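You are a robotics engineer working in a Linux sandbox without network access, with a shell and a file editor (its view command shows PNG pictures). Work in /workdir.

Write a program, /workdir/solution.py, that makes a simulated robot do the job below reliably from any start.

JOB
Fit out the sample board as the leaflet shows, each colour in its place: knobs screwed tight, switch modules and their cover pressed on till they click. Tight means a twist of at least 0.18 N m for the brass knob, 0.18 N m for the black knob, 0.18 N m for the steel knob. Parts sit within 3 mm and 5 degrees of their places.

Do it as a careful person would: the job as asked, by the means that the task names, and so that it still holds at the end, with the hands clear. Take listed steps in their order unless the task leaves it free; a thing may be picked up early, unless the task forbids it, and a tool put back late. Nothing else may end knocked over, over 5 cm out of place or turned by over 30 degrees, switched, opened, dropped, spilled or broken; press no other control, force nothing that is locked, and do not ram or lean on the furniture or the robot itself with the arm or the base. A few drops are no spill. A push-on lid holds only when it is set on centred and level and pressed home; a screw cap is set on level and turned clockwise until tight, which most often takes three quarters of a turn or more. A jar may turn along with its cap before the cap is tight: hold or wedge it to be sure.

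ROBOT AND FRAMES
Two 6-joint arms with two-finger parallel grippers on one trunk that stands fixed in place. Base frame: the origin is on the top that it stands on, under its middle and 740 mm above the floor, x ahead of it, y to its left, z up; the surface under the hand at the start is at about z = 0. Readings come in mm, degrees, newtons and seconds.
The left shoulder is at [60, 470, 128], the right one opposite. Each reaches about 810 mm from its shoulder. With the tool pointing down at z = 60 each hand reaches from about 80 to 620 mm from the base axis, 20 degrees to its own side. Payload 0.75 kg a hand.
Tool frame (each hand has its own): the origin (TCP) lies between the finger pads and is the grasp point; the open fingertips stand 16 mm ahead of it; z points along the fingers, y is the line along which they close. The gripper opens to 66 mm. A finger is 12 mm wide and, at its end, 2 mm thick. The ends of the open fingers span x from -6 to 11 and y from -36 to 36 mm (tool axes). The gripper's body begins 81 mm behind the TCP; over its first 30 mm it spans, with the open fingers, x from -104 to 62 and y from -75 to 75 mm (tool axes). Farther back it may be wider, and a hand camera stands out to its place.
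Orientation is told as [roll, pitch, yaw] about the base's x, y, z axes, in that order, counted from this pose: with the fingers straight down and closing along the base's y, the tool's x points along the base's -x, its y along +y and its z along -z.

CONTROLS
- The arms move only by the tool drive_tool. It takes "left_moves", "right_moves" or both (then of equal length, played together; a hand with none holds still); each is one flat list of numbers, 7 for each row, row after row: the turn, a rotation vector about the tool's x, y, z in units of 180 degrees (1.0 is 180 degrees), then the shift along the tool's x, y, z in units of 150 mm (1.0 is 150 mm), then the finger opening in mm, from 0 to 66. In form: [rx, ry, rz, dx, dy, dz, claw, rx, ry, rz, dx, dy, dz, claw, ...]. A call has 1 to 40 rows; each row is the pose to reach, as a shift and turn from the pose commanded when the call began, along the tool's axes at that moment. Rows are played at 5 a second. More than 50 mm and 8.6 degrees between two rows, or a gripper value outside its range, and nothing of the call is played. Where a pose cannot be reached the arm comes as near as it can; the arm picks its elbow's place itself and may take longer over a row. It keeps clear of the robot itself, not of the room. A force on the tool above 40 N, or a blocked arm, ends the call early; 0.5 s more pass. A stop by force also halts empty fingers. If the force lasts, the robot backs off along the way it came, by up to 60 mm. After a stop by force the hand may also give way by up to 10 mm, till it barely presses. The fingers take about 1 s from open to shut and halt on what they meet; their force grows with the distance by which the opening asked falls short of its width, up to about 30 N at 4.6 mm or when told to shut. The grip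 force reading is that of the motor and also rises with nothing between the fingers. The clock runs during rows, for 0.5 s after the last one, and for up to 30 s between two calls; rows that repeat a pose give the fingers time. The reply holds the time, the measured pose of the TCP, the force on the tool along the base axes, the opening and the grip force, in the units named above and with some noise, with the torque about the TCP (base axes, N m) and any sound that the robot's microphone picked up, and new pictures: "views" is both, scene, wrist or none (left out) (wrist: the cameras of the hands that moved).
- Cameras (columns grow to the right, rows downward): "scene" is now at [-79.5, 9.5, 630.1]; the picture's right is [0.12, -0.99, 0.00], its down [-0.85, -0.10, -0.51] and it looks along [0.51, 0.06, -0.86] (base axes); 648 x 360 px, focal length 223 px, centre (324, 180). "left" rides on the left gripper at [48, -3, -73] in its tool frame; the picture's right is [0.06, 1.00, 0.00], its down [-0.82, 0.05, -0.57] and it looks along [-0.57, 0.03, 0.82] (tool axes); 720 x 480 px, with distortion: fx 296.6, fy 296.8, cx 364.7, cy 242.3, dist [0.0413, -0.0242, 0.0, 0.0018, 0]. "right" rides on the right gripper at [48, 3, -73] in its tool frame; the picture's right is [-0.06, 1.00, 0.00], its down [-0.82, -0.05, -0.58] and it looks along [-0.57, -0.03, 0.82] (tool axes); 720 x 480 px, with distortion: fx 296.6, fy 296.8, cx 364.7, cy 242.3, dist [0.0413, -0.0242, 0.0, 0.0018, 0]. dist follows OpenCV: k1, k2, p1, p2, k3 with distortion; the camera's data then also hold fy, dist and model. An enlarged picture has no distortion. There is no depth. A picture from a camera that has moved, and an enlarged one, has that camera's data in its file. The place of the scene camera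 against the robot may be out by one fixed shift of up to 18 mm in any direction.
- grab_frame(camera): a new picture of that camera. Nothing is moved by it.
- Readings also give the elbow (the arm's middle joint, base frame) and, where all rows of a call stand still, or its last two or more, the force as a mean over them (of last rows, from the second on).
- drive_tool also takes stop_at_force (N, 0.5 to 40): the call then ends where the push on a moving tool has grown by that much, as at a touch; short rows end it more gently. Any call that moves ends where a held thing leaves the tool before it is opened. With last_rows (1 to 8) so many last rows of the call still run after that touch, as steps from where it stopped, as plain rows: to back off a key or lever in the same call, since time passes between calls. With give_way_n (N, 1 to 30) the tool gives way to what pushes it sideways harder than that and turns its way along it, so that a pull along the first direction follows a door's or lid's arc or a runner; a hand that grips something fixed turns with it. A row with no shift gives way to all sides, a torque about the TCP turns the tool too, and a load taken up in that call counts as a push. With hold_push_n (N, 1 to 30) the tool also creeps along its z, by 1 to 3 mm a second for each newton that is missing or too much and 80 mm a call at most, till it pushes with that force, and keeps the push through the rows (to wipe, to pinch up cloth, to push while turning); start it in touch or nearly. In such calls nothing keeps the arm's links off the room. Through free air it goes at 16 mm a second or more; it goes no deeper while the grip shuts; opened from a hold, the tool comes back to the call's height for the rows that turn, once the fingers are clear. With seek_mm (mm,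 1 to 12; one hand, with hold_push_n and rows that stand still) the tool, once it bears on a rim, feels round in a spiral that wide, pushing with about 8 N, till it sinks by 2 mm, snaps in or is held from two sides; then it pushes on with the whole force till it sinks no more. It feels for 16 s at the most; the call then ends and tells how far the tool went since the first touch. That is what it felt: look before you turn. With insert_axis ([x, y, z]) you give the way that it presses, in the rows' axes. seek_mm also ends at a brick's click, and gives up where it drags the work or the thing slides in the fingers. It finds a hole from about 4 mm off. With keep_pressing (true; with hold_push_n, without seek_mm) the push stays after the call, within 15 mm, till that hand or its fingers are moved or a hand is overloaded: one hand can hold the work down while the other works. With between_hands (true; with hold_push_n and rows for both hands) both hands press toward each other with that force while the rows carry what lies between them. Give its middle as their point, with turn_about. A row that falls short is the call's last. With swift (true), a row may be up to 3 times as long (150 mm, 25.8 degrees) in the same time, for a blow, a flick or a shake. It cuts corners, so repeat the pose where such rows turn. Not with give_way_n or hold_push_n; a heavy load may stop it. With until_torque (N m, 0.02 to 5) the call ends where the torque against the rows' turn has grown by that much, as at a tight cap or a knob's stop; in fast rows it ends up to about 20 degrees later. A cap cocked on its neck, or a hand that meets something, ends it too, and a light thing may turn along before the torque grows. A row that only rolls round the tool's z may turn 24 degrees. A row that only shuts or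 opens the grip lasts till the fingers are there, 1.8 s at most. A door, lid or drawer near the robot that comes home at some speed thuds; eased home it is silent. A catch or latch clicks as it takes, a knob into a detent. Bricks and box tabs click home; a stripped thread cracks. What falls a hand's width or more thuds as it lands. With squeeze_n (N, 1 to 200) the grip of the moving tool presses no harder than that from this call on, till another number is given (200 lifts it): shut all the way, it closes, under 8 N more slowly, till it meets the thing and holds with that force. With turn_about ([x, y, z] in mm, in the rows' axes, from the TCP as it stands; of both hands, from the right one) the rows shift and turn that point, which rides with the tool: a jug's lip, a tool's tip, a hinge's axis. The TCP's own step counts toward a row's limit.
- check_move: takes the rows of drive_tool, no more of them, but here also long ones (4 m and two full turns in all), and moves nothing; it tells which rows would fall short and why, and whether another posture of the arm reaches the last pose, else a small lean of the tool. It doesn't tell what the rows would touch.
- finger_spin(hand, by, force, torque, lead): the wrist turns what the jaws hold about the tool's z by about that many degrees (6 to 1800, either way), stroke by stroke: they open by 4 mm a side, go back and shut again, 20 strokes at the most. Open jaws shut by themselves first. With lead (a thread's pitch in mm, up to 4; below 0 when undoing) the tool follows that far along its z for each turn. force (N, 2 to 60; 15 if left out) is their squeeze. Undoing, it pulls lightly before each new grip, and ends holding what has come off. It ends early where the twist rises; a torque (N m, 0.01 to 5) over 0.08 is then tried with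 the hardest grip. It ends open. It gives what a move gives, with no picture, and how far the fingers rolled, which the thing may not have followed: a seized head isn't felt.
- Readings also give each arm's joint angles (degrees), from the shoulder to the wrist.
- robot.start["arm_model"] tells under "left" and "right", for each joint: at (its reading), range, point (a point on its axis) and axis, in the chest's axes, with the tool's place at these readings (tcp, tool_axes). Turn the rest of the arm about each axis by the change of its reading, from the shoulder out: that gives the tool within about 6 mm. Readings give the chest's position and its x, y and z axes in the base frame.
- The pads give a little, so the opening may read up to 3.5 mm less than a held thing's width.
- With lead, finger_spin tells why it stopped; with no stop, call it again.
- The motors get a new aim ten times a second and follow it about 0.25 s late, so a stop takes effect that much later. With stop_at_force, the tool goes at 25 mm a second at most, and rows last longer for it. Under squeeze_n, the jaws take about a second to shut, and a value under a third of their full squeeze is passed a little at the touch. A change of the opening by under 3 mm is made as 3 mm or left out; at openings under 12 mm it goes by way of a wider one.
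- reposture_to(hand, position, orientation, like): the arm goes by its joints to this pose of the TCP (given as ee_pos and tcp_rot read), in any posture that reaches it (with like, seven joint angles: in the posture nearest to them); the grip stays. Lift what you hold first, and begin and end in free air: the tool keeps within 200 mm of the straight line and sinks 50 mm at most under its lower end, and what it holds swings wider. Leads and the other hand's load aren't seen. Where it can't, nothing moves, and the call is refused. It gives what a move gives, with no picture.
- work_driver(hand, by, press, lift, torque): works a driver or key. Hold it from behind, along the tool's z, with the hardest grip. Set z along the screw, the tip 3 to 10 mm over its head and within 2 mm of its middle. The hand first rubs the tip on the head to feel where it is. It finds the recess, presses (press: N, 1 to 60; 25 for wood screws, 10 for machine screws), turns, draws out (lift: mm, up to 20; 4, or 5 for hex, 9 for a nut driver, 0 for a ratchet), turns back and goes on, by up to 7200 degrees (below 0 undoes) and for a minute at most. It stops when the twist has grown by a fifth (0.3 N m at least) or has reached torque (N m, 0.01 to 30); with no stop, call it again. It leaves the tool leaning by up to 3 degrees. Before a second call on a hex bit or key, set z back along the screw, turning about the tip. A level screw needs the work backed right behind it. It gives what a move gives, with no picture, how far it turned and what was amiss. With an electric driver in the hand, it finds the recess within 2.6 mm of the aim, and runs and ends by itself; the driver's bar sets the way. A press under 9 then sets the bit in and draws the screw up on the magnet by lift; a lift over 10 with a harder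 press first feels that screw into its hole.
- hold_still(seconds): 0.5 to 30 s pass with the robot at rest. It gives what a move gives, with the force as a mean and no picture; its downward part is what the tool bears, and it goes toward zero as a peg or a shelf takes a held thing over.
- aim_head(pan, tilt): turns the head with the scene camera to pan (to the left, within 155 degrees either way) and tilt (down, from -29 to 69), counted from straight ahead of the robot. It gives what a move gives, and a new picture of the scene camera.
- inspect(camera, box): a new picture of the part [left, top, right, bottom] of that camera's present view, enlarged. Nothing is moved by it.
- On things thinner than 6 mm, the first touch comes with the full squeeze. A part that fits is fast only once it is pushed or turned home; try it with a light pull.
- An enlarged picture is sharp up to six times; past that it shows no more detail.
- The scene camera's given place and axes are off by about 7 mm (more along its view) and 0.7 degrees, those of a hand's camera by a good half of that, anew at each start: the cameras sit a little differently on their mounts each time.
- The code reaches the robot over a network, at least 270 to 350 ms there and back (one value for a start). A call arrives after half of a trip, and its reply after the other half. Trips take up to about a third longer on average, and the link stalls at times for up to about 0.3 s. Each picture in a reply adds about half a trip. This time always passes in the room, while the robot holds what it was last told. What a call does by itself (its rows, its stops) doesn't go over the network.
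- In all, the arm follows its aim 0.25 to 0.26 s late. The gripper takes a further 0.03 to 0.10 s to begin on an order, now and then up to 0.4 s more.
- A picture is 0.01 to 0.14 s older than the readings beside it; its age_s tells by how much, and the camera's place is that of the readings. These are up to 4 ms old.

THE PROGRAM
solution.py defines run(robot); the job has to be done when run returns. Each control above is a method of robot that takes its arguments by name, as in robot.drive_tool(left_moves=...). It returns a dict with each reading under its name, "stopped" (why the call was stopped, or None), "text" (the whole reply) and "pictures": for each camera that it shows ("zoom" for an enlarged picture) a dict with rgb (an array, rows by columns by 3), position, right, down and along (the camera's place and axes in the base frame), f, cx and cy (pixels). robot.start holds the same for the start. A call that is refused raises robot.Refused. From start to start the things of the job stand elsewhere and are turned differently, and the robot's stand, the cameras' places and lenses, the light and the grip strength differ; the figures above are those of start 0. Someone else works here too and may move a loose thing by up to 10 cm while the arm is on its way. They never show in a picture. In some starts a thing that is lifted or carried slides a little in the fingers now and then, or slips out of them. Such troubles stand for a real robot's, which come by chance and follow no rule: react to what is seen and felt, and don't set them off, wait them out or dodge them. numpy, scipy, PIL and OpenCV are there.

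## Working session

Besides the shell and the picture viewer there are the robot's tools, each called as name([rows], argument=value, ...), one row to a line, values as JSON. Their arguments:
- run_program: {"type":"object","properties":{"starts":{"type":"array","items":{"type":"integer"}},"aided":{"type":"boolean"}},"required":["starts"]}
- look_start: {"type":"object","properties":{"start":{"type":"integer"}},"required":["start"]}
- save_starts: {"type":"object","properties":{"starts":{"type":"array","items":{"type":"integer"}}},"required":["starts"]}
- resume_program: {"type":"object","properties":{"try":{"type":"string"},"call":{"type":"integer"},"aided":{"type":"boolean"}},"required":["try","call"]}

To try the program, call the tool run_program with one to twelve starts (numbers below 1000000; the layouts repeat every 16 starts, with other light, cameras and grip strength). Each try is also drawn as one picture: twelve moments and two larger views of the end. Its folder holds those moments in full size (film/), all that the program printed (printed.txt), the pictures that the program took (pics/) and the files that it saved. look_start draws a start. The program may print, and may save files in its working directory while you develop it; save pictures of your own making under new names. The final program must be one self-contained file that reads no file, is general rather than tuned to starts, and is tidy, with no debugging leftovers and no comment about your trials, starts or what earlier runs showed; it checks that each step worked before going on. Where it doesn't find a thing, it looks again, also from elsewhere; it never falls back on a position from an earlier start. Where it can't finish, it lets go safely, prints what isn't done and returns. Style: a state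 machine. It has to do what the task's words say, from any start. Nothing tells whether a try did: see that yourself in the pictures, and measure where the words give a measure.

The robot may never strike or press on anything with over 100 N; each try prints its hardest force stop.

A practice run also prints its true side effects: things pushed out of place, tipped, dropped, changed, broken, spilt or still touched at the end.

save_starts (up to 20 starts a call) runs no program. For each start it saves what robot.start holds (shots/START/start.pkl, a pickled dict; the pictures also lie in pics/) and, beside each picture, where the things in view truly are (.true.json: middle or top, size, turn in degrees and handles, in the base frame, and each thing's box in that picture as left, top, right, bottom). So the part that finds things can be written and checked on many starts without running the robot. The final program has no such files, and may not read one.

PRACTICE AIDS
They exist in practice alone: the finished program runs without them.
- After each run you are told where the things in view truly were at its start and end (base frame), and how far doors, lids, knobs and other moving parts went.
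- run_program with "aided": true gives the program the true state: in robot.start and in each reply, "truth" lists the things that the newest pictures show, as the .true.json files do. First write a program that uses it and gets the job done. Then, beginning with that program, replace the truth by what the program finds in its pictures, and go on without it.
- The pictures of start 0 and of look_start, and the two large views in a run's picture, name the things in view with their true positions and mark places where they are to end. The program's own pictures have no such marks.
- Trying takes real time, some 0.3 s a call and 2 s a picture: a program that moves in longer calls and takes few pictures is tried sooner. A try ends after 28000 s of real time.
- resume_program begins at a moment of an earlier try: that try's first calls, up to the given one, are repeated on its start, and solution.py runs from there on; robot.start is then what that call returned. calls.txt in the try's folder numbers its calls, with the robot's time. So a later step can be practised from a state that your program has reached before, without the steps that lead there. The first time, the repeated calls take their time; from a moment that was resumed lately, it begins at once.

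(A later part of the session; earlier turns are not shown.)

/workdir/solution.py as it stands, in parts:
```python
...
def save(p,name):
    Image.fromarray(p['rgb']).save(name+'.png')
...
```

```bash
cd /workdir; ls -R runs/003_start0; head -c 3000 runs/003_start0/printed.txt | tr -d '\n'; cat runs/003_start0/calls.txt; python3 -c "
from PIL import Image
import numpy as np,glob
f=sorted(glob.glob('runs/003_start0/pics/*zoom*.png'));print(f)
a=[np.array(Image.open(x).convert('RGB')) for x in f]
Image.fromarray(np.vstack([np.hstack(a[i:i+2]) for i in range(0,6,2)])).save('/tmp/a.png')
"
```

```text
runs/003_start0:
calls.txt
film
film.png
pics
printed.txt
solution.py

runs/003_start0/film:
00_0s.png
01_0s.png
02_0s.png
03_5s.png
04_5s.png
05_5s.png
06_5s.png
07_5s.png
08_5s.png
09_8s.png
10_8s.png
11_8s.png

runs/003_start0/pics:
000_left.json
000_left.png
000_right.json
000_right.png
000_scene.json
000_scene.png
003_scene.json
003_scene.png
004_zoom.json
004_zoom.png
005_zoom.json
005_zoom.png
006_zoom.json
006_zoom.png
007_zoom.json
007_zoom.png
008_zoom.json
008_zoom.png
009_zoom.json
009_zoom.png
dict_keys(['stopped', 'text', 'time_s', 'left_ee_pos', 'left_tcp_rot', 'left_contact_force', 'left_ft_torque', 'left_gripper_width', 'left_gripper_force', 'left_joint angles', 'left_elbow', 'right_ee_pos', 'right_tcp_rot', 'right_contact_force', 'right_ft_torque', 'right_gripper_width', 'right_gripper_force', 'right_joint angles', 'right_elbow', 'chest position', 'chest axes', 'head pan, tilt', 'truth', 'pictures', 'arm_model'])[{"name": "marble sample","centre": [529.0,-302.0,10.0],"size": [50.0,50.0,20.0],"yaw": 63.0,"tilt": 0,"foot_top_z": [0.0,20.0]},{"name": "granite sample","centre": [140.0,42.0,10.0],"size": [50.0,50.0,20.0],"yaw": -173.0,"tilt": 0,"foot_top_z": [0.0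,20.0]},{"name": "limestone sample","centre": [177.0,-358.0,10.0],"size": [50.0,50.0,20.0],"yaw": -46.0,"tilt": 0,"foot_top_z": [0.0,20.0]},{"name": "terrazzo sample","centre": [540.0,-432.0,10.0],"size": [50.0,50.0,20.0],"yaw": -75.0,"tilt": 0,"foot_top_z": [0.0,20.0]},{"name": "blue door sample","centre": [130.0,283.0,9.0],"size": [56.0,100.0,18.0],"yaw": 103.0,"tilt": 0,"foot_top_z": [0.0,18.0]},{"name": "white door sample","centre": [446.0,315.0,9.0],"size": [56.0,100.0,18.0],"yaw": -105.0,"tilt": 0,"foot_top_z": [0.0,18.0]},{"name": "green door sample","centre": [264.0,321.0,9.0],"size": [56.0,100.0,18.0],"yaw": -69.0,"tilt": 0,"foot_top_z": [0.0,18.0]},{"name": "brass knob","centre": [253.0,399.0,13.0],"size": [27.0,27.0,26.0],"yaw": -167.0,"tilt": 0,"foot_top_z": [0.0,26.0]},{"name": "black knob","centre": [396.0,456.0,13.0],"size": [27.0,27.0,26.0],"yaw": 111.0,"tilt": 0,"foot_top_z": [0.0,26.0]},{"name": "steel knob","centre": [366.0,398.0,13.0],"size": [27.0,27.0,26.0],"yaw": 176.0,"tilt": 0,"foot_top_z": [0.0,26.0]},{"name": "switch module","centre": [289.0,-298.0,14.0],"size": [28.0,36.0,27.0],"yaw": 3.0,"tilt": 0,"foot_top_z": [0.0,27.0]},{"name": "switch module","centre": [523.0,-131.0,14.0],"size": [28.0,36.0,27.0],"yaw": 163.0,"tilt": 0,"foot_top_z": [0.0,27.0]},{"name": "switch cover","centre": [403.0,-233.0,5.0],"size": [54.0,102.0,10.0],"yaw": 92.0,"tilt": 0,"foot_top_z": [0.0,10.0]},{"name": "sample board","centre": [360.0,35.0,23.0],"size": [350.0,230.0,45.0],"yaw": -90.0,"tilt": 0,"foot_top_z": [0.0,45.0]},{"name": "leaflet","centre": [654.0,35.0,133.0],"size": [420.0,193.0,265.0],"yaw": -90.0,"tilt": 0,"foot_top_z": [0.0,265.0]}]time_s: 1.7left_ee_pos: [332.4, 398.4, 275.5]left_tcp_rot: [0.2, 1.1, -0.1]left_contact_force: [2.6, -0.4, 1.4]left_ft_torque: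 [-0.02, 0.01, 0.02]left_gripper_width: 66.0left_gripper_force: 0.1left_joint angles: [14.7, -13.4, 0.0, 95.5, 0.1, 99.1, 14.5]left_elbow: [48.9, 472.9, 434.1]right_ee_pos: [324.5, -136.6, 217.9]right_tcp_rot: [-0.1 1.7 s reposture_to
2 3.5 s reposture_to
3 4.9 s aim_head
4 5.4 s inspect
5 5.9 s inspect
6 6.4 s inspect
7 6.8 s inspect
8 7.3 s inspect
9 7.8 s inspect
['runs/003_start0/pics/004_zoom.png', 'runs/003_start0/pics/005_zoom.png', 'runs/003_start0/pics/006_zoom.png', 'runs/003_start0/pics/007_zoom.png', 'runs/003_start0/pics/008_zoom.png', 'runs/003_start0/pics/009_zoom.png']
```

View /tmp/a.png

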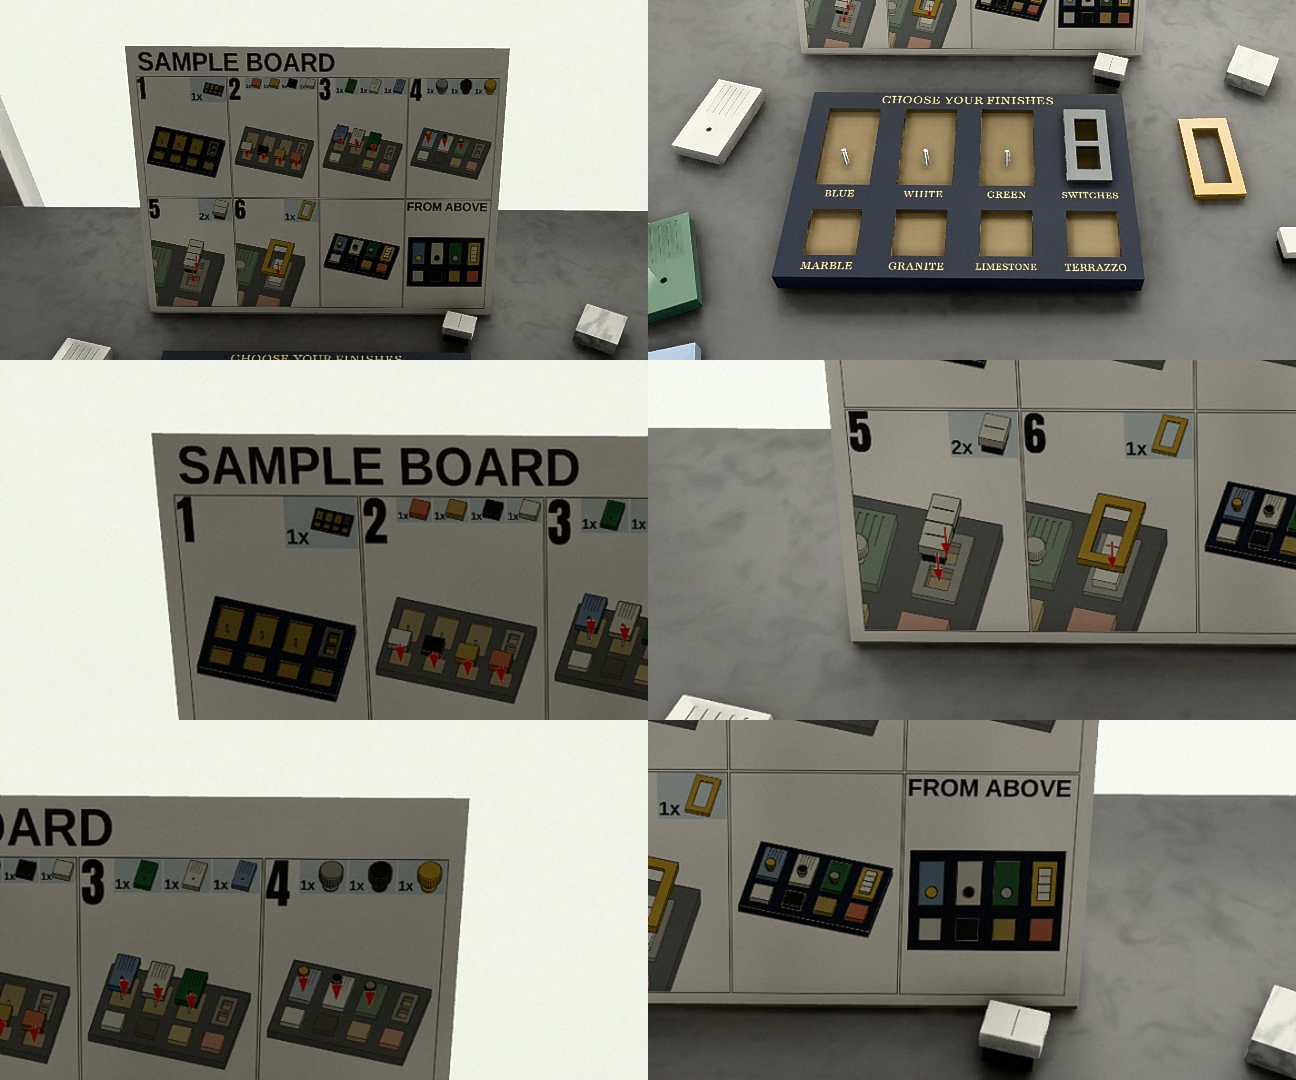

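View /workdir/runs/003_start0/film.png

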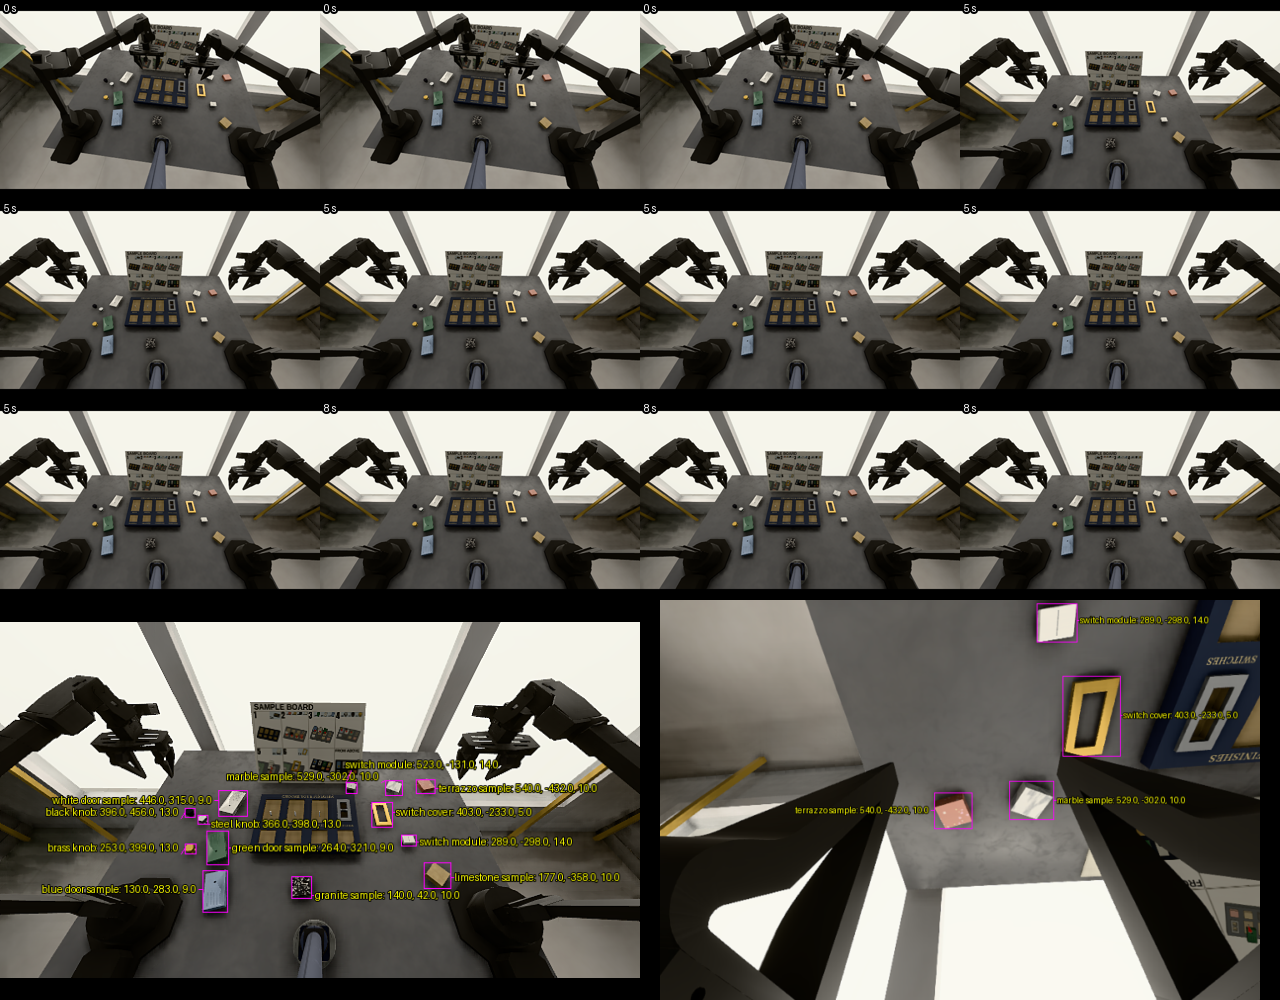

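```bash
mkdir -p /workdir/dev; cd /workdir/dev; cat > xlib.py <<'EOF'
import numpy as np, pickle, json, math
from scipy.spatial.transform import Rotation as Rot
R0=np.diag([-1.,1.,-1.])
def rpy2R(r): return Rot.from_euler('xyz',r,degrees=True).as_matrix()@R0
def R2rpy(R): return Rot.from_matrix(R@R0).as_euler('xyz',degrees=True)
LOG=[]
class X:
    def __init__(s,robot):
        s.r=robot; s.last=robot.start; s.claw={'left':66,'right':66}
    def call(s,name,tag=None,**k):
        r=getattr(s.r,name)(**k)
        if 'left_ee_pos' in r: s.last=r
        rec={a:b for a,b in r.items()}
        rec['call']=name; rec['args']=k; rec['tag']=tag; rec['state']={a:b for a,b in s.last.items() if a!='pictures'}
        LOG.append(rec)
        return r
    def pose(s,h):
        return np.array(s.last[h+'_ee_pos'],float), rpy2R(s.last[h+'_tcp_rot'])
    def move(s,h,p,rpy=None,claw=None,step=40,hold=1,views='none',tag=None,**k):
        p0,Ra=s.pose(h)
        Rb=Ra if rpy is None else rpy2R(rpy)
        if claw is not None: s.claw[h]=claw
        rv=Rot.from_matrix(Ra.T@Rb).as_rotvec(); d=Ra.T@(np.array(p,float)-p0)
        n=max(1,int(math.ceil(max(np.linalg.norm(d)/step,np.degrees(np.linalg.norm(rv))/8))))
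        rows=[]
        for i in list(range(1,n+1))+[n]*hold:
            rows+=list(rv*i/n/np.pi)+list(d*i/n/150)+[s.claw[h]]
        return s.call('drive_tool',tag=tag,**{h+'_moves':[float(x) for x in rows]},views=views,**k)
    def rel(s,h,d,rot=(0,0,0),n=1,hold=1,claw=None,views='none',tag=None,**k):
        p0,Ra=s.pose(h)
        if claw is not None: s.claw[h]=claw
        rv=Ra.T@np.radians(rot); d=Ra.T@np.array(d,float)
        rows=[]
        for i in list(range(1,n+1))+[n]*hold:
            rows+=list(rv*i/n/np.pi)+list(d*i/n/150)+[s.claw[h]]
        return s.call('drive_tool',tag=tag,**{h+'_moves':[float(x) for x in rows]},views=views,**k)
    def show(s,h,t=''):
        L=s.last
        print(t,'t',L['time_s'],L[h+'_ee_pos'],L[h+'_tcp_rot'],'F',L[h+'_contact_force'],'T',L[h+'_ft_torque'],'w',L[h+'_gripper_width'],L[h+'_gripper_force'],'q',L[h+'_joint angles'],L['stopped'])
    def truth(s):
        T={}
        for t in s.r.start['truth']:
            n=t['name']
            if n in T: n+='2'
            T[n]=t
        return T
    def zoom(s,cam,pic,Xw,half,tag=None):
        d=np.array(Xw)-pic['position']; z=d@pic['along']
        u,v=pic['cx']+pic['f']*(d@pic['right'])/z, pic['cy']+pic['f']*(d@pic['down'])/z
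        H,W=pic['rgb'].shape[:2]
        hw=half; hh=half*H/W
        u=min(max(u,hw),W-hw); v=min(max(v,hh),H-hh)
        return s.call('inspect',tag=tag,camera=cam,box=[int(u-hw),int(v-hh),int(u+hw),int(v+hh)])
def dump():
    pickle.dump(LOG,open('log.pkl','wb'))
EOF
cat > e1.py <<'EOF'
def run(robot):
    x=X(robot); T=x.truth()
    x.call('reposture_to',hand='left',position=[330,400,250],orientation=[0,0,0])
    x.call('reposture_to',hand='right',position=[330,-400,250],orientation=[0,0,0])
    p=x.call('aim_head',pan=4,tilt=55)['pictures']['scene']
    B=np.array(T['sample board']['centre'])
    for dy in (-90,90):
        for dx in (-50,50):
            x.zoom('scene',p,B+[dx,dy,0],45,tag='sceneboard')
    for n in ['switch module','switch module2','switch cover','brass knob','white door sample']:
        x.zoom('scene',p,T[n]['centre'],54,tag=n)
    h='right'
    for n,yaw in [('switch module',0),('switch module',90),('switch cover',0)]:
        c=np.array(T[n]['centre'])
        x.move(h,c+[0,0,120],[0,0,yaw])
        r=x.move(h,[c[0],c[1],55],[0,0,yaw],views='wrist',tag=n)
        x.show(h,n)
        x.zoom(h,r['pictures'][h],c,160,tag=n)
    x.move(h,[400,-233,140],[0,0,0])
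    for P,rpy in [([380,-90,100],[0,0,0]),([330,-90,80],[0,0,0]),([400,-90,80],[0,0,60]),([400,0,90],[0,0,0]),([380,35,220],[0,20,0])]:
        x.move(h,P,rpy,views='wrist',tag='board'); x.show(h)
    x.move(h,[300,-60,100],[0,0,0]); x.move(h,[300,-60,100],[0,0,0])
    for ax in range(3):
        for st in [1]*6+[-1]*8+[0.5]*6:
            d=np.zeros(3); d[ax]=st
            x.rel(h,d); x.show(h,f'step {d}')
    x.move(h,[330,-400,250],[0,0,0])
    h='left'
    for n,yaw in [('brass knob',0),('steel knob',0),('black knob',0),('green door sample',21),('white door sample',-15)]:
        c=np.array(T[n]['centre'])
        x.move(h,c+[0,0,120],[0,0,yaw])
        r=x.move(h,[c[0],c[1],55],[0,0,yaw],views='wrist',tag=n)
        x.show(h,n)
        x.zoom(h,r['pictures'][h],c,130,tag=n)
    dump()
EOF
cat xlib.py e1.py > ../solution.py
```

```text
(no output)
```

run_program(starts=[0], aided=true)

```text
start 0: the program ran to its end; ended at 139 s after 105 calls; force stops 0; side effects: none; picture: runs/004_start0/film.png
truly, at the start (base frame, mm): marble sample middle [529.0, -302.0, 10.0], turned 63.0 degrees; granite sample middle [140.0, 42.0, 10.0], turned -173.0 degrees; limestone sample middle [177.0, -358.0, 10.0], turned -46.0 degrees; terrazzo sample middle [540.0, -432.0, 10.0], turned -75.0 degrees; blue door sample middle [130.0, 283.0, 9.0], turned 103.0 degrees; white door sample middle [446.0, 315.0, 9.0], turned -105.0 degrees; green door sample middle [264.0, 321.0, 9.0], turned -69.0 degrees; brass knob middle [253.0, 399.0, 13.0], turned -167.0 degrees; black knob middle [396.0, 456.0, 13.0], turned 111.0 degrees; steel knob middle [366.0, 398.0, 13.0], turned 176.0 degrees; switch module middle [289.0, -298.0, 14.0], turned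 3.0 degrees; switch module middle [523.0, -131.0, 14.0], turned 163.0 degrees; switch cover middle [403.0, -233.0, 5.0], turned 92.0 degrees; sample board middle [360.0, 35.0, 23.0], turned -90.0 degrees; leaflet middle [654.0, 35.0, 133.0], turned -90.0 degrees
truly, at the end (base frame, mm): marble sample middle [529.0, -302.0, 10.0], turned 63.0 degrees; granite sample middle [140.0, 42.0, 10.0], turned -173.0 degrees; limestone sample middle [177.0, -358.0, 10.0], turned -46.0 degrees; terrazzo sample middle [540.0, -432.0, 10.0], turned -75.0 degrees; blue door sample middle [130.0, 283.0, 9.0], turned 103.0 degrees; white door sample middle [446.0, 315.0, 9.0], turned -105.0 degrees; green door sample middle [264.0, 321.0, 9.0], turned -69.0 degrees; brass knob middle [253.0, 399.0, 13.0], turned -167.0 degrees; black knob middle [396.0, 456.0, 13.0], turned 111.0 degrees; steel knob middle [366.0, 398.0, 13.0], turned 176.0 degrees; switch module middle [289.0, -298.0, 14.0], turned 3.0 degrees; switch module middle [523.0, -131.0, 14.0], turned 163.0 degrees; switch cover middle [403.0, -233.0, 5.0], turned 92.0 degrees; sample board middle [360.0, 35.0, 23.0], turned -90.0 degrees; leaflet middle [654.0, 35.0, 133.0], turned -90.0 degrees
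 76.6, 60.0] None
step [ 0.  0. -1.] t 103.9 [301.9, -56.4, 108.8] [1.0, -0.8, -0.3] F [0.3, 2.3, 0.7] T [-0.02, 0.01, -0.02] w 66.0 0.1 q [59.7, 25.3, 0.0, 77.3, -0.1, 76.2, 60.0] None
step [ 0.  0. -1.] t 105.2 [301.9, -56.4, 108.7] [1.0, -0.7, -0.3] F [1.1, 1.3, 0.1] T [-0.04, 0.04, 0.0] w 66.0 0.0 q [59.7, 25.3, 0.0, 77.3, -0.1, 76.2, 60.0] None
step [ 0.  0. -1.] t 106.5 [302.1, -55.7, 108.6] [1.2, -0.9, -0.3] F [-0.9, 0.0, 0.1] T [-0.03, -0.01, -0.01] w 66.0 0.1 q [59.7, 25.3, 0.0, 77.3, -0.1, 76.0, 60.0] None
step [ 0.  0. -1.] t 107.7 [302.1, -55.7, 108.5] [1.2, -0.9, -0.3] F [0.6, 0.4, 0.6] T [-0.02, 0.01, 0.03] w 66.0 0.1 q [59.7, 25.3, 0.0, 77.3, -0.1, 75.9, 60.0] None
step [0.  0.  0.5] t 109.0 [302.0, -55.7, 108.4] [1.2, -0.9, -0.3] F [-0.1, 0.9, 0.7] T [0.01, -0.02, -0.06] w 66.0 0.0 q [59.8, 25.3, 0.0, 77.3, -0.1, 75.9, 60.0] None
step [0.  0.  0.5] t 110.2 [302.0, -55.8, 108.3] [1.2, -0.9, -0.3] F [0.5, 0.3, 0.5] T [-0.01, 0.03, 0.01] w 66.0 0.1 q [59.8, 25.3, 0.0, 77.4, -0.1, 75.9, 60.0] None
step [0.  0.  0.5] t 111.4 [301.9, -55.8, 108.2] [1.2, -0.8, -0.3] F [-0.9, 0.3, 0.6] T [-0.02, 0.02, 0.01] w 66.0 0.1 q [59.8, 25.3, 0.0, 77.4, -0.1, 75.9, 60.0] None
step [0.  0.  0.5] t 112.7 [301.9, -55.9, 108.1] [1.2, -0.8, -0.3] F [0.3, 1.2, 0.5] T [-0.01, 0.0, 0.0] w 66.0 0.1 q [59.8, 25.3, 0.0, 77.4, -0.1, 75.9, 60.0] None
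step [0.  0.  0.5] t 113.9 [301.8, -56.1, 108.1] [1.1, -0.8, -0.3] F [-0.3, 0.2, -0.3] T [0.02, 0.0, -0.02] w 66.0 0.2 q [59.8, 25.3, 0.0, 77.4, -0.1, 76.0, 60.0] None
step [0.  0.  0.5] t 115.2 [301.6, -56.6, 108.1] [1.0, -0.7, -0.3] F [1.0, 0.7, -0.5] T [0.04, -0.02, -0.01] w 66.0 0.0 q [59.8, 25.3, 0.0, 77.4, -0.1, 76.1, 60.0] None
brass knob t 121.7 [254.3, 397.8, 56.6] [-0.1, -0.5, 0.0] F [0.1, 0.8, 1.0] T [-0.01, 0.04, -0.03] w 66.0 0.1 q [20.5, -18.4, 0.0, 144.1, -0.1, 53.8, 20.5] None
steel knob t 125.7 [372.8, 397.3, 61.0] [-0.1, -0.5, 0.2] F [0.6, -0.3, 0.4] T [-0.01, 0.02, 0.03] w 66.0 0.0 q [13.2, 1.8, 0.0, 121.6, -0.1, 56.1, 13.4] None
black knob t 129.5 [404.1, 458.4, 65.0] [0.1, -1.6, 0.1] F [0.8, 0.1, 0.0] T [-0.01, 0.0, 0.02] w 66.0 0.1 q [2.0, 4.6, 0.0, 117.1, -0.2, 56.7, 2.2] None
green door sample t 133.8 [267.8, 318.0, 59.9] [-0.7, -0.4, 21.1] F [0.8, -0.5, 1.0] T [0.0, 0.01, 0.01] w 66.0 0.1 q [36.2, -9.3, 0.0, 134.8, 0.1, 53.8, 57.2] None
white door sample t 138.1 [450.7, 311.4, 61.3] [0.1, -0.4, -15.3] F [0.1, -0.9, 1.4] T [-0.02, 0.03, 0.06] w 66.0 0.0 q [22.2, 18.4, 0.0, 97.8, -0.2, 63.4, 6.9] None
```

```bash
cd /workdir; d=$(ls -d runs/* | tail -1); ls $d $d/pics | grep -v json | tr '\n' ' '; cut -c1-130 $d/printed.txt
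```

```text
runs/004_start0: calls.txt film film.png log.pkl pics printed.txt solution.py  runs/004_start0/pics: 000_left.png 000_right.png 000_scene.png 003_scene.png 004_zoom.png 005_zoom.png 006_zoom.png 007_zoom.png 008_zoom.png 009_zoom.png 010_zoom.png 011_zoom.png 012_zoom.png 015_right.png 016_zoom.png 019_right.png 020_zoom.png 023_right.png 024_zoom.png 026_right.png 028_right.png 029_right.png 030_right.png 032_right.png 111_left.png 112_zoom.png 114_left.png 116_zoom.png 118_left.png 119_zoom.png 122_left.png 123_zoom.png 125_left.png 126_zoom.png switch module t 13.0 [289.6, -297.7, 56.9] [-0.1, -0.5, 0.1] F [0.4, -0.3, 0.8] T [0.0, 0.04, 0.04] w 66.0 0.0 q [37.1, -3.3, 0.0,
switch module t 18.5 [293.3, -292.7, 65.9] [-1.3, -1.1, 90.5] F [-0.1, 0.9, 1.3] T [-0.02, 0.02, -0.07] w 66.0 0.0 q [37.2, -4.3, 
switch cover t 24.0 [408.3, -230.4, 59.3] [0.3, -0.4, -0.3] F [1.0, 0.1, 1.3] T [-0.02, 0.03, -0.02] w 66.0 0.1 q [34.5, 18.7, 0.0
 t 28.1 [381.5, -88.0, 108.4] [0.1, -1.1, 0.0] F [-1.4, -2.4, -0.6] T [-0.01, 0.01, 0.01] w 66.0 0.0 q [50.2, 29.9, 0.0, 69.8, -0.
 t 29.6 [332.3, -88.2, 72.6] [-0.3, 0.3, 0.1] F [2.0, 2.2, -0.3] T [-0.05, 0.0, -0.02] w 66.0 0.1 q [54.4, 26.4, 0.0, 82.6, 0.2, 7
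 t 32.4 [396.3, -90.8, 89.0] [0.1, -0.5, 59.7] F [-3.0, -3.0, -1.3] T [0.02, -0.02, -0.02] w 66.0 0.2 q [48.3, 32.5, 0.0, 69.1, 0.
 t 35.4 [405.9, -0.7, 81.2] [-0.4, 0.1, 0.2] F [2.7, 2.5, -1.2] T [-0.02, 0.01, 0.01] w 66.0 0.1 q [53.7, 59.9, 0.0, 19.7, -0.1, 1
 t 36.5 [404.4, -1.5, 91.1] [-0.4, 0.3, 0.1] F [-1.6, -2.3, -0.2] T [-0.02, -0.01, -0.01] w 66.0 0.0 q [53.7, 61.2, 0.0, 15.2, 0.0
step [1. 0. 0.] t 41.2 [300.0, -60.0, 99.4] [0.0, -0.1, -0.2] F [0.8, 0.4, -1.3] T [0.02, 0.0, -0.02] w 66.0 0.0 q [59.7, 25.8, 0.
step [1. 0. 0.] t 42.5 [300.1, -59.8, 99.9] [0.1, -0.1, -0.2] F [-0.7, -0.5, -1.5] T [0.03, -0.03, 0.0] w 66.0 0.2 q [59.7, 25.7, 
step [1. 0. 0.] t 43.7 [300.2, -59.8, 100.1] [0.1, -0.1, -0.2] F [-0.4, -1.0, -1.9] T [0.01, -0.01, 0.02] w 66.0 0.0 q [59.7, 25.7
step [1. 0. 0.] t 45.1 [300.4, -58.9, 102.1] [0.2, -0.2, -0.2] F [-1.0, -0.7, -1.1] T [0.01, 0.0, -0.03] w 66.0 0.1 q [59.7, 25.7,
step [1. 0. 0.] t 46.3 [301.3, -58.2, 103.1] [0.4, -0.3, -0.2] F [-1.1, -1.7, -1.6] T [0.01, -0.01, -0.03] w 66.0 0.0 q [59.7, 25.
step [1. 0. 0.] t 47.6 [302.4, -57.6, 105.1] [0.6, -0.4, -0.1] F [-1.9, -0.7, -1.5] T [0.02, 0.03, -0.02] w 66.0 0.0 q [59.6, 25.7
step [-1.  0.  0.] t 48.8 [302.6, -57.5, 105.3] [0.6, -0.4, -0.1] F [-0.9, 0.1, -0.9] T [0.0, 0.03, 0.0] w 66.0 0.1 q [59.6, 25.7,
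step [-1.  0.  0.] t 50.0 [302.7, -57.5, 105.4] [0.6, -0.4, -0.1] F [0.1, 0.2, 0.1] T [-0.01, 0.03, -0.03] w 66.0 0.1 q [59.5, 25.
step [-1.  0.  0.] t 51.3 [303.4, -56.8, 105.5] [0.9, -0.6, -0.1] F [0.7, 2.6, 0.1] T [-0.03, 0.03, 0.01] w 66.0 0.0 q [59.5, 25.6
step [-1.  0.  0.] t 52.5 [303.2, -57.1, 105.0] [0.8, -0.6, -0.1] F [1.4, 2.5, 0.8] T [-0.03, 0.02, -0.01] w 66.0 0.0 q [59.5, 25.
step [-1.  0.  0.] t 53.8 [303.1, -57.2, 105.1] [0.8, -0.6, -0.1] F [2.2, 2.3, -0.2] T [0.01, 0.02, 0.03] w 66.0 0.1 q [59.5, 25.6
step [-1.  0.  0.] t 55.0 [302.4, -57.9, 104.3] [0.7, -0.5, -0.2] F [1.4, 3.2, -0.5] T [-0.02, 0.02, 0.04] w 66.0 0.0 q [59.5, 25.
step [-1.  0.  0.] t 56.3 [302.4, -57.8, 104.2] [0.8, -0.5, -0.3] F [2.1, 2.7, 0.3] T [-0.05, 0.08, 0.02] w 66.0 0.0 q [59.6, 25.5
step [-1.  0.  0.] t 57.6 [301.9, -57.4, 104.2] [0.8, -0.5, -0.3] F [1.6, 2.0, -0.5] T [0.02, -0.01, 0.04] w 66.0 0.1 q [59.6, 25.
step [0.5 0.  0. ] t 58.8 [301.6, -57.8, 103.9] [0.7, -0.5, -0.3] F [2.9, 3.1, 0.3] T [-0.03, 0.01, 0.02] w 66.0 0.2 q [59.7, 25.5
step [0.5 0.  0. ] t 60.1 [301.5, -57.9, 103.9] [0.7, -0.5, -0.3] F [2.1, 2.6, -0.2] T [0.0, 0.07, -0.01] w 66.0 0.1 q [59.7, 25.5
step [0.5 0.  0. ] t 61.3 [301.6, -58.1, 104.3] [0.7, -0.5, -0.3] F [0.7, 3.0, 0.7] T [-0.02, 0.01, -0.01] w 66.0 0.1 q [59.7, 25.
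step [0.5 0.  0. ] t 62.6 [301.5, -58.1, 104.4] [0.7, -0.5, -0.3] F [0.6, 0.3, 0.6] T [0.04, -0.02, -0.05] w 66.0 0.1 q [59.7, 25.
step [0.5 0.  0. ] t 63.8 [301.3, -58.3, 104.5] [0.6, -0.5, -0.3] F [0.0, 1.7, -0.1] T [0.06, 0.01, 0.0] w 66.0 0.0 q [59.7, 25.4,
step [0.5 0.  0. ] t 65.0 [301.4, -58.3, 104.7] [0.7, -0.5, -0.3] F [-0.3, -0.1, -1.0] T [0.03, 0.0, 0.01] w 66.0 0.1 q [59.7, 25.
step [0. 1. 0.] t 66.3 [301.1, -58.1, 104.6] [0.7, -0.5, -0.3] F [-1.2, -0.9, -0.7] T [0.02, -0.05, 0.0] w 66.0 0.1 q [59.7, 25.4,
step [0. 1. 0.] t 67.5 [301.0, -58.1, 105.1] [0.6, -0.5, -0.3] F [-1.4, -1.7, -1.0] T [0.04, -0.05, -0.01] w 66.0 0.0 q [59.7, 25.
step [0. 1. 0.] t 68.7 [301.4, -57.4, 106.8] [0.7, -0.6, -0.3] F [-0.4, -1.6, -0.4] T [0.06, 0.01, 0.02] w 66.0 0.0 q [59.7, 25.4,
step [0. 1. 0.] t 69.9 [301.8, -56.7, 107.8] [0.9, -0.6, -0.3] F [-0.6, -1.5, -0.6] T [0.02, 0.0, 0.04] w 66.0 0.0 q [59.7, 25.4, 
step [0. 1. 0.] t 71.2 [301.9, -56.0, 108.9] [1.0, -0.7, -0.3] F [-0.6, -2.3, -1.0] T [0.06, 0.01, 0.02] w 66.0 0.1 q [59.7, 25.4,
step [0. 1. 0.] t 72.4 [302.6, -54.6, 109.9] [1.1, -0.8, -0.4] F [-2.7, -3.7, -0.2] T [0.01, -0.02, 0.02] w 66.0 0.1 q [59.8, 25.6
step [ 0. -1.  0.] t 73.8 [302.6, -54.4, 109.9] [1.1, -0.8, -0.3] F [-1.6, -2.3, -0.5] T [0.02, 0.03, 0.01] w 66.0 0.0 q [59.8, 25
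step [ 0. -1.  0.] t 75.0 [302.7, -54.1, 109.9] [1.2, -0.8, -0.3] F [0.8, 0.0, 1.0] T [-0.03, 0.02, -0.02] w 66.0 0.0 q [59.8, 25.
step [ 0. -1.  0.] t 76.2 [302.7, -54.1, 109.8] [1.2, -0.8, -0.3] F [0.4, 0.5, 0.0] T [-0.03, 0.06, 0.01] w 66.0 0.0 q [59.8, 25.6
step [ 0. -1.  0.] t 77.5 [302.4, -54.5, 108.7] [1.2, -0.8, -0.3] F [1.9, 1.6, 1.2] T [-0.01, 0.0, 0.02] w 66.0 0.1 q [59.8, 25.6,
step [ 0. -1.  0.] t 78.7 [301.6, -55.6, 106.0] [0.9, -0.7, -0.3] F [2.4, 1.6, 0.0] T [0.0, 0.01, -0.04] w 66.0 0.0 q [59.8, 25.6,
step [ 0. -1.  0.] t 80.0 [301.0, -56.8, 104.6] [0.7, -0.6, -0.3] F [1.0, 2.6, -0.4] T [0.01, 0.0, 0.0] w 66.0 0.0 q [59.8, 25.6, 
step [ 0. -1.  0.] t 81.2 [301.0, -57.1, 103.8] [0.7, -0.5, -0.3] F [1.7, 3.5, 0.0] T [-0.06, 0.02, -0.03] w 66.0 0.0 q [59.8, 25.
step [ 0. -1.  0.] t 82.4 [300.5, -58.0, 102.8] [0.6, -0.5, -0.3] F [1.4, 3.3, 0.5] T [0.0, 0.02, 0.0] w 66.0 0.0 q [59.8, 25.5, 0
step [0.  0.5 0. ] t 83.8 [300.5, -58.1, 102.9] [0.6, -0.5, -0.3] F [2.0, 3.3, 0.0] T [-0.04, 0.01, -0.08] w 66.0 0.1 q [59.8, 25.
step [0.  0.5 0. ] t 85.1 [300.5, -58.2, 103.0] [0.6, -0.5, -0.3] F [0.7, 1.0, -0.2] T [-0.03, -0.01, 0.05] w 66.0 0.1 q [59.8, 25
step [0.  0.5 0. ] t 86.3 [300.5, -58.2, 103.2] [0.6, -0.5, -0.3] F [-0.2, 1.1, -0.7] T [0.04, -0.02, 0.0] w 66.0 0.1 q [59.8, 25.
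step [0.  0.5 0. ] t 87.6 [300.5, -58.2, 103.4] [0.6, -0.5, -0.3] F [-0.9, 0.7, -0.9] T [0.05, 0.0, -0.03] w 66.0 0.0 q [59.8, 25.
step [0.  0.5 0. ] t 88.8 [300.3, -58.5, 103.6] [0.5, -0.5, -0.3] F [-0.8, -0.3, -1.3] T [-0.01, -0.01, 0.03] w 66.0 0.1 q [59.8, 
step [0.  0.5 0. ] t 90.1 [300.4, -58.4, 103.9] [0.5, -0.5, -0.3] F [-0.8, -0.4, -0.4] T [0.01, 0.0, -0.01] w 66.0 0.0 q [59.8, 25
step [0. 0. 1.] t 91.4 [300.2, -58.8, 104.6] [0.4, -0.4, -0.3] F [-0.7, -0.9, -0.9] T [0.03, -0.03, 0.0] w 66.0 0.1 q [59.8, 25.4,
step [0. 0. 1.] t 92.6 [300.2, -58.8, 104.9] [0.4, -0.4, -0.3] F [-0.8, -1.0, -0.9] T [0.01, -0.03, -0.04] w 66.0 0.0 q [59.8, 25.
step [0. 0. 1.] t 93.9 [300.1, -59.1, 105.3] [0.3, -0.3, -0.3] F [0.3, -1.3, -0.9] T [0.02, -0.03, -0.03] w 66.0 0.0 q [59.7, 25.4
step [0. 0. 1.] t 95.1 [300.6, -58.3, 106.9] [0.4, -0.4, -0.3] F [-0.3, -2.0, -1.0] T [0.03, -0.01, -0.01] w 66.0 0.1 q [59.8, 25.
step [0. 0. 1.] t 96.3 [300.4, -58.7, 107.3] [0.3, -0.3, -0.3] F [0.2, -1.1, -1.1] T [0.03, -0.02, -0.02] w 66.0 0.1 q [59.7, 25.4
step [0. 0. 1.] t 97.6 [300.6, -58.7, 107.8] [0.3, -0.3, -0.3] F [-0.2, -0.4, -1.3] T [-0.02, -0.01, -0.05] w 66.0 0.1 q [59.7, 25
step [ 0.  0. -1.] t 98.9 [300.6, -58.7, 108.1] [0.3, -0.3, -0.3] F [-0.6, -0.7, -0.9] T [-0.01, -0.01, 0.03] w 66.0 0.0 q [59.7, 
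step [ 0.  0. -1.] t 100.1 [301.1, -58.0, 108.2] [0.6, -0.5, -0.3] F [-0.2, 0.5, -1.0] T [-0.02, 0.02, 0.02] w 66.0 0.0 q [59.7, 2
step [ 0.  0. -1.] t 101.3 [301.2, -57.8, 108.3] [0.6, -0.5, -0.3] F [-0.8, -1.1, -0.1] T [0.0, 0.04, 0.01] w 66.0 0.1 q [59.7, 25
step [ 0.  0. -1.] t 102.7 [301.3, -57.7, 108.5] [0.6, -0.5, -0.3] F [-0.9, -0.3, -0.7] T [0.01, 0.05, -0.01] w 66.0 0.0 q [59.7, 
step [ 0.  0. -1.] t 103.9 [301.9, -56.4, 108.8] [1.0, -0.8, -0.3] F [0.3, 2.3, 0.7] T [-0.02, 0.01, -0.02] w 66.0 0.1 q [59.7, 25
step [ 0.  0. -1.] t 105.2 [301.9, -56.4, 108.7] [1.0, -0.7, -0.3] F [1.1, 1.3, 0.1] T [-0.04, 0.04, 0.0] w 66.0 0.0 q [59.7, 25.3
step [ 0.  0. -1.] t 106.5 [302.1, -55.7, 108.6] [1.2, -0.9, -0.3] F [-0.9, 0.0, 0.1] T [-0.03, -0.01, -0.01] w 66.0 0.1 q [59.7, 
step [ 0.  0. -1.] t 107.7 [302.1, -55.7, 108.5] [1.2, -0.9, -0.3] F [0.6, 0.4, 0.6] T [-0.02, 0.01, 0.03] w 66.0 0.1 q [59.7, 25.
step [0.  0.  0.5] t 109.0 [302.0, -55.7, 108.4] [1.2, -0.9, -0.3] F [-0.1, 0.9, 0.7] T [0.01, -0.02, -0.06] w 66.0 0.0 q [59.8, 2
step [0.  0.  0.5] t 110.2 [302.0, -55.8, 108.3] [1.2, -0.9, -0.3] F [0.5, 0.3, 0.5] T [-0.01, 0.03, 0.01] w 66.0 0.1 q [59.8, 25.
step [0.  0.  0.5] t 111.4 [301.9, -55.8, 108.2] [1.2, -0.8, -0.3] F [-0.9, 0.3, 0.6] T [-0.02, 0.02, 0.01] w 66.0 0.1 q [59.8, 25
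step [0.  0.  0.5] t 112.7 [301.9, -55.9, 108.1] [1.2, -0.8, -0.3] F [0.3, 1.2, 0.5] T [-0.01, 0.0, 0.0] w 66.0 0.1 q [59.8, 25.3,
step [0.  0.  0.5] t 113.9 [301.8, -56.1, 108.1] [1.1, -0.8, -0.3] F [-0.3, 0.2, -0.3] T [0.02, 0.0, -0.02] w 66.0 0.2 q [59.8, 25
step [0.  0.  0.5] t 115.2 [301.6, -56.6, 108.1] [1.0, -0.7, -0.3] F [1.0, 0.7, -0.5] T [0.04, -0.02, -0.01] w 66.0 0.0 q [59.8, 2
brass knob t 121.7 [254.3, 397.8, 56.6] [-0.1, -0.5, 0.0] F [0.1, 0.8, 1.0] T [-0.01, 0.04, -0.03] w 66.0 0.1 q [20.5, -18.4, 0.0,
steel knob t 125.7 [372.8, 397.3, 61.0] [-0.1, -0.5, 0.2] F [0.6, -0.3, 0.4] T [-0.01, 0.02, 0.03] w 66.0 0.0 q [13.2, 1.8, 0.0, 1
black knob t 129.5 [404.1, 458.4, 65.0] [0.1, -1.6, 0.1] F [0.8, 0.1, 0.0] T [-0.01, 0.0, 0.02] w 66.0 0.1 q [2.0, 4.6, 0.0, 117.1
green door sample t 133.8 [267.8, 318.0, 59.9] [-0.7, -0.4, 21.1] F [0.8, -0.5, 1.0] T [0.0, 0.01, 0.01] w 66.0 0.1 q [36.2, -9.3,
white door sample t 138.1 [450.7, 311.4, 61.3] [0.1, -0.4, -15.3] F [0.1, -0.9, 1.4] T [-0.02, 0.03, 0.06] w 66.0 0.0 q [22.2, 18.
```

```bash
cd /workdir; cat > dev/mont.py <<'EOF'
import sys,numpy as np
from PIL import Image, ImageDraw
def mont(files,out,cols=2,scale=1.0):
    ims=[Image.open(f).convert('RGB') if isinstance(f,str) else Image.fromarray(f) for f in files]
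    ims=[i.resize((int(i.width*scale),int(i.height*scale)),Image.LANCZOS) for i in ims]
    w=max(i.width for i in ims);h=max(i.height for i in ims)
    M=Image.new('RGB',(w*cols,h*((len(ims)+cols-1)//cols)))
    for k,i in enumerate(ims):
        if isinstance(files[k],str): ImageDraw.Draw(i).text((3,3),files[k].split('/')[-1],fill=(255,0,255))
        M.paste(i,(w*(k%cols),h*(k//cols)))
    M.save(out)
if __name__=='__main__':
    mont(sys.argv[4:],sys.argv[1],int(sys.argv[2]),float(sys.argv[3]))
EOF
p=runs/004_start0/pics; python3 dev/mont.py /tmp/a.png 2 1 $p/00[4-9]_zoom.png $p/01[01]_zoom.png;  python3 dev/mont.py /tmp/b.png 2 1 $p/015_right.png $p/016_zoom.png $p/020_zoom.png $p/023_right.png $p/026_right.png $p/029_right.png; python3 dev/mont.py /tmp/c.png 2 1 $p/111_left.png $p/112_zoom.png $p/116_zoom.png $p/119_zoom.png $p/122_left.png $p/125_left.png
```

```text
(no output)
```

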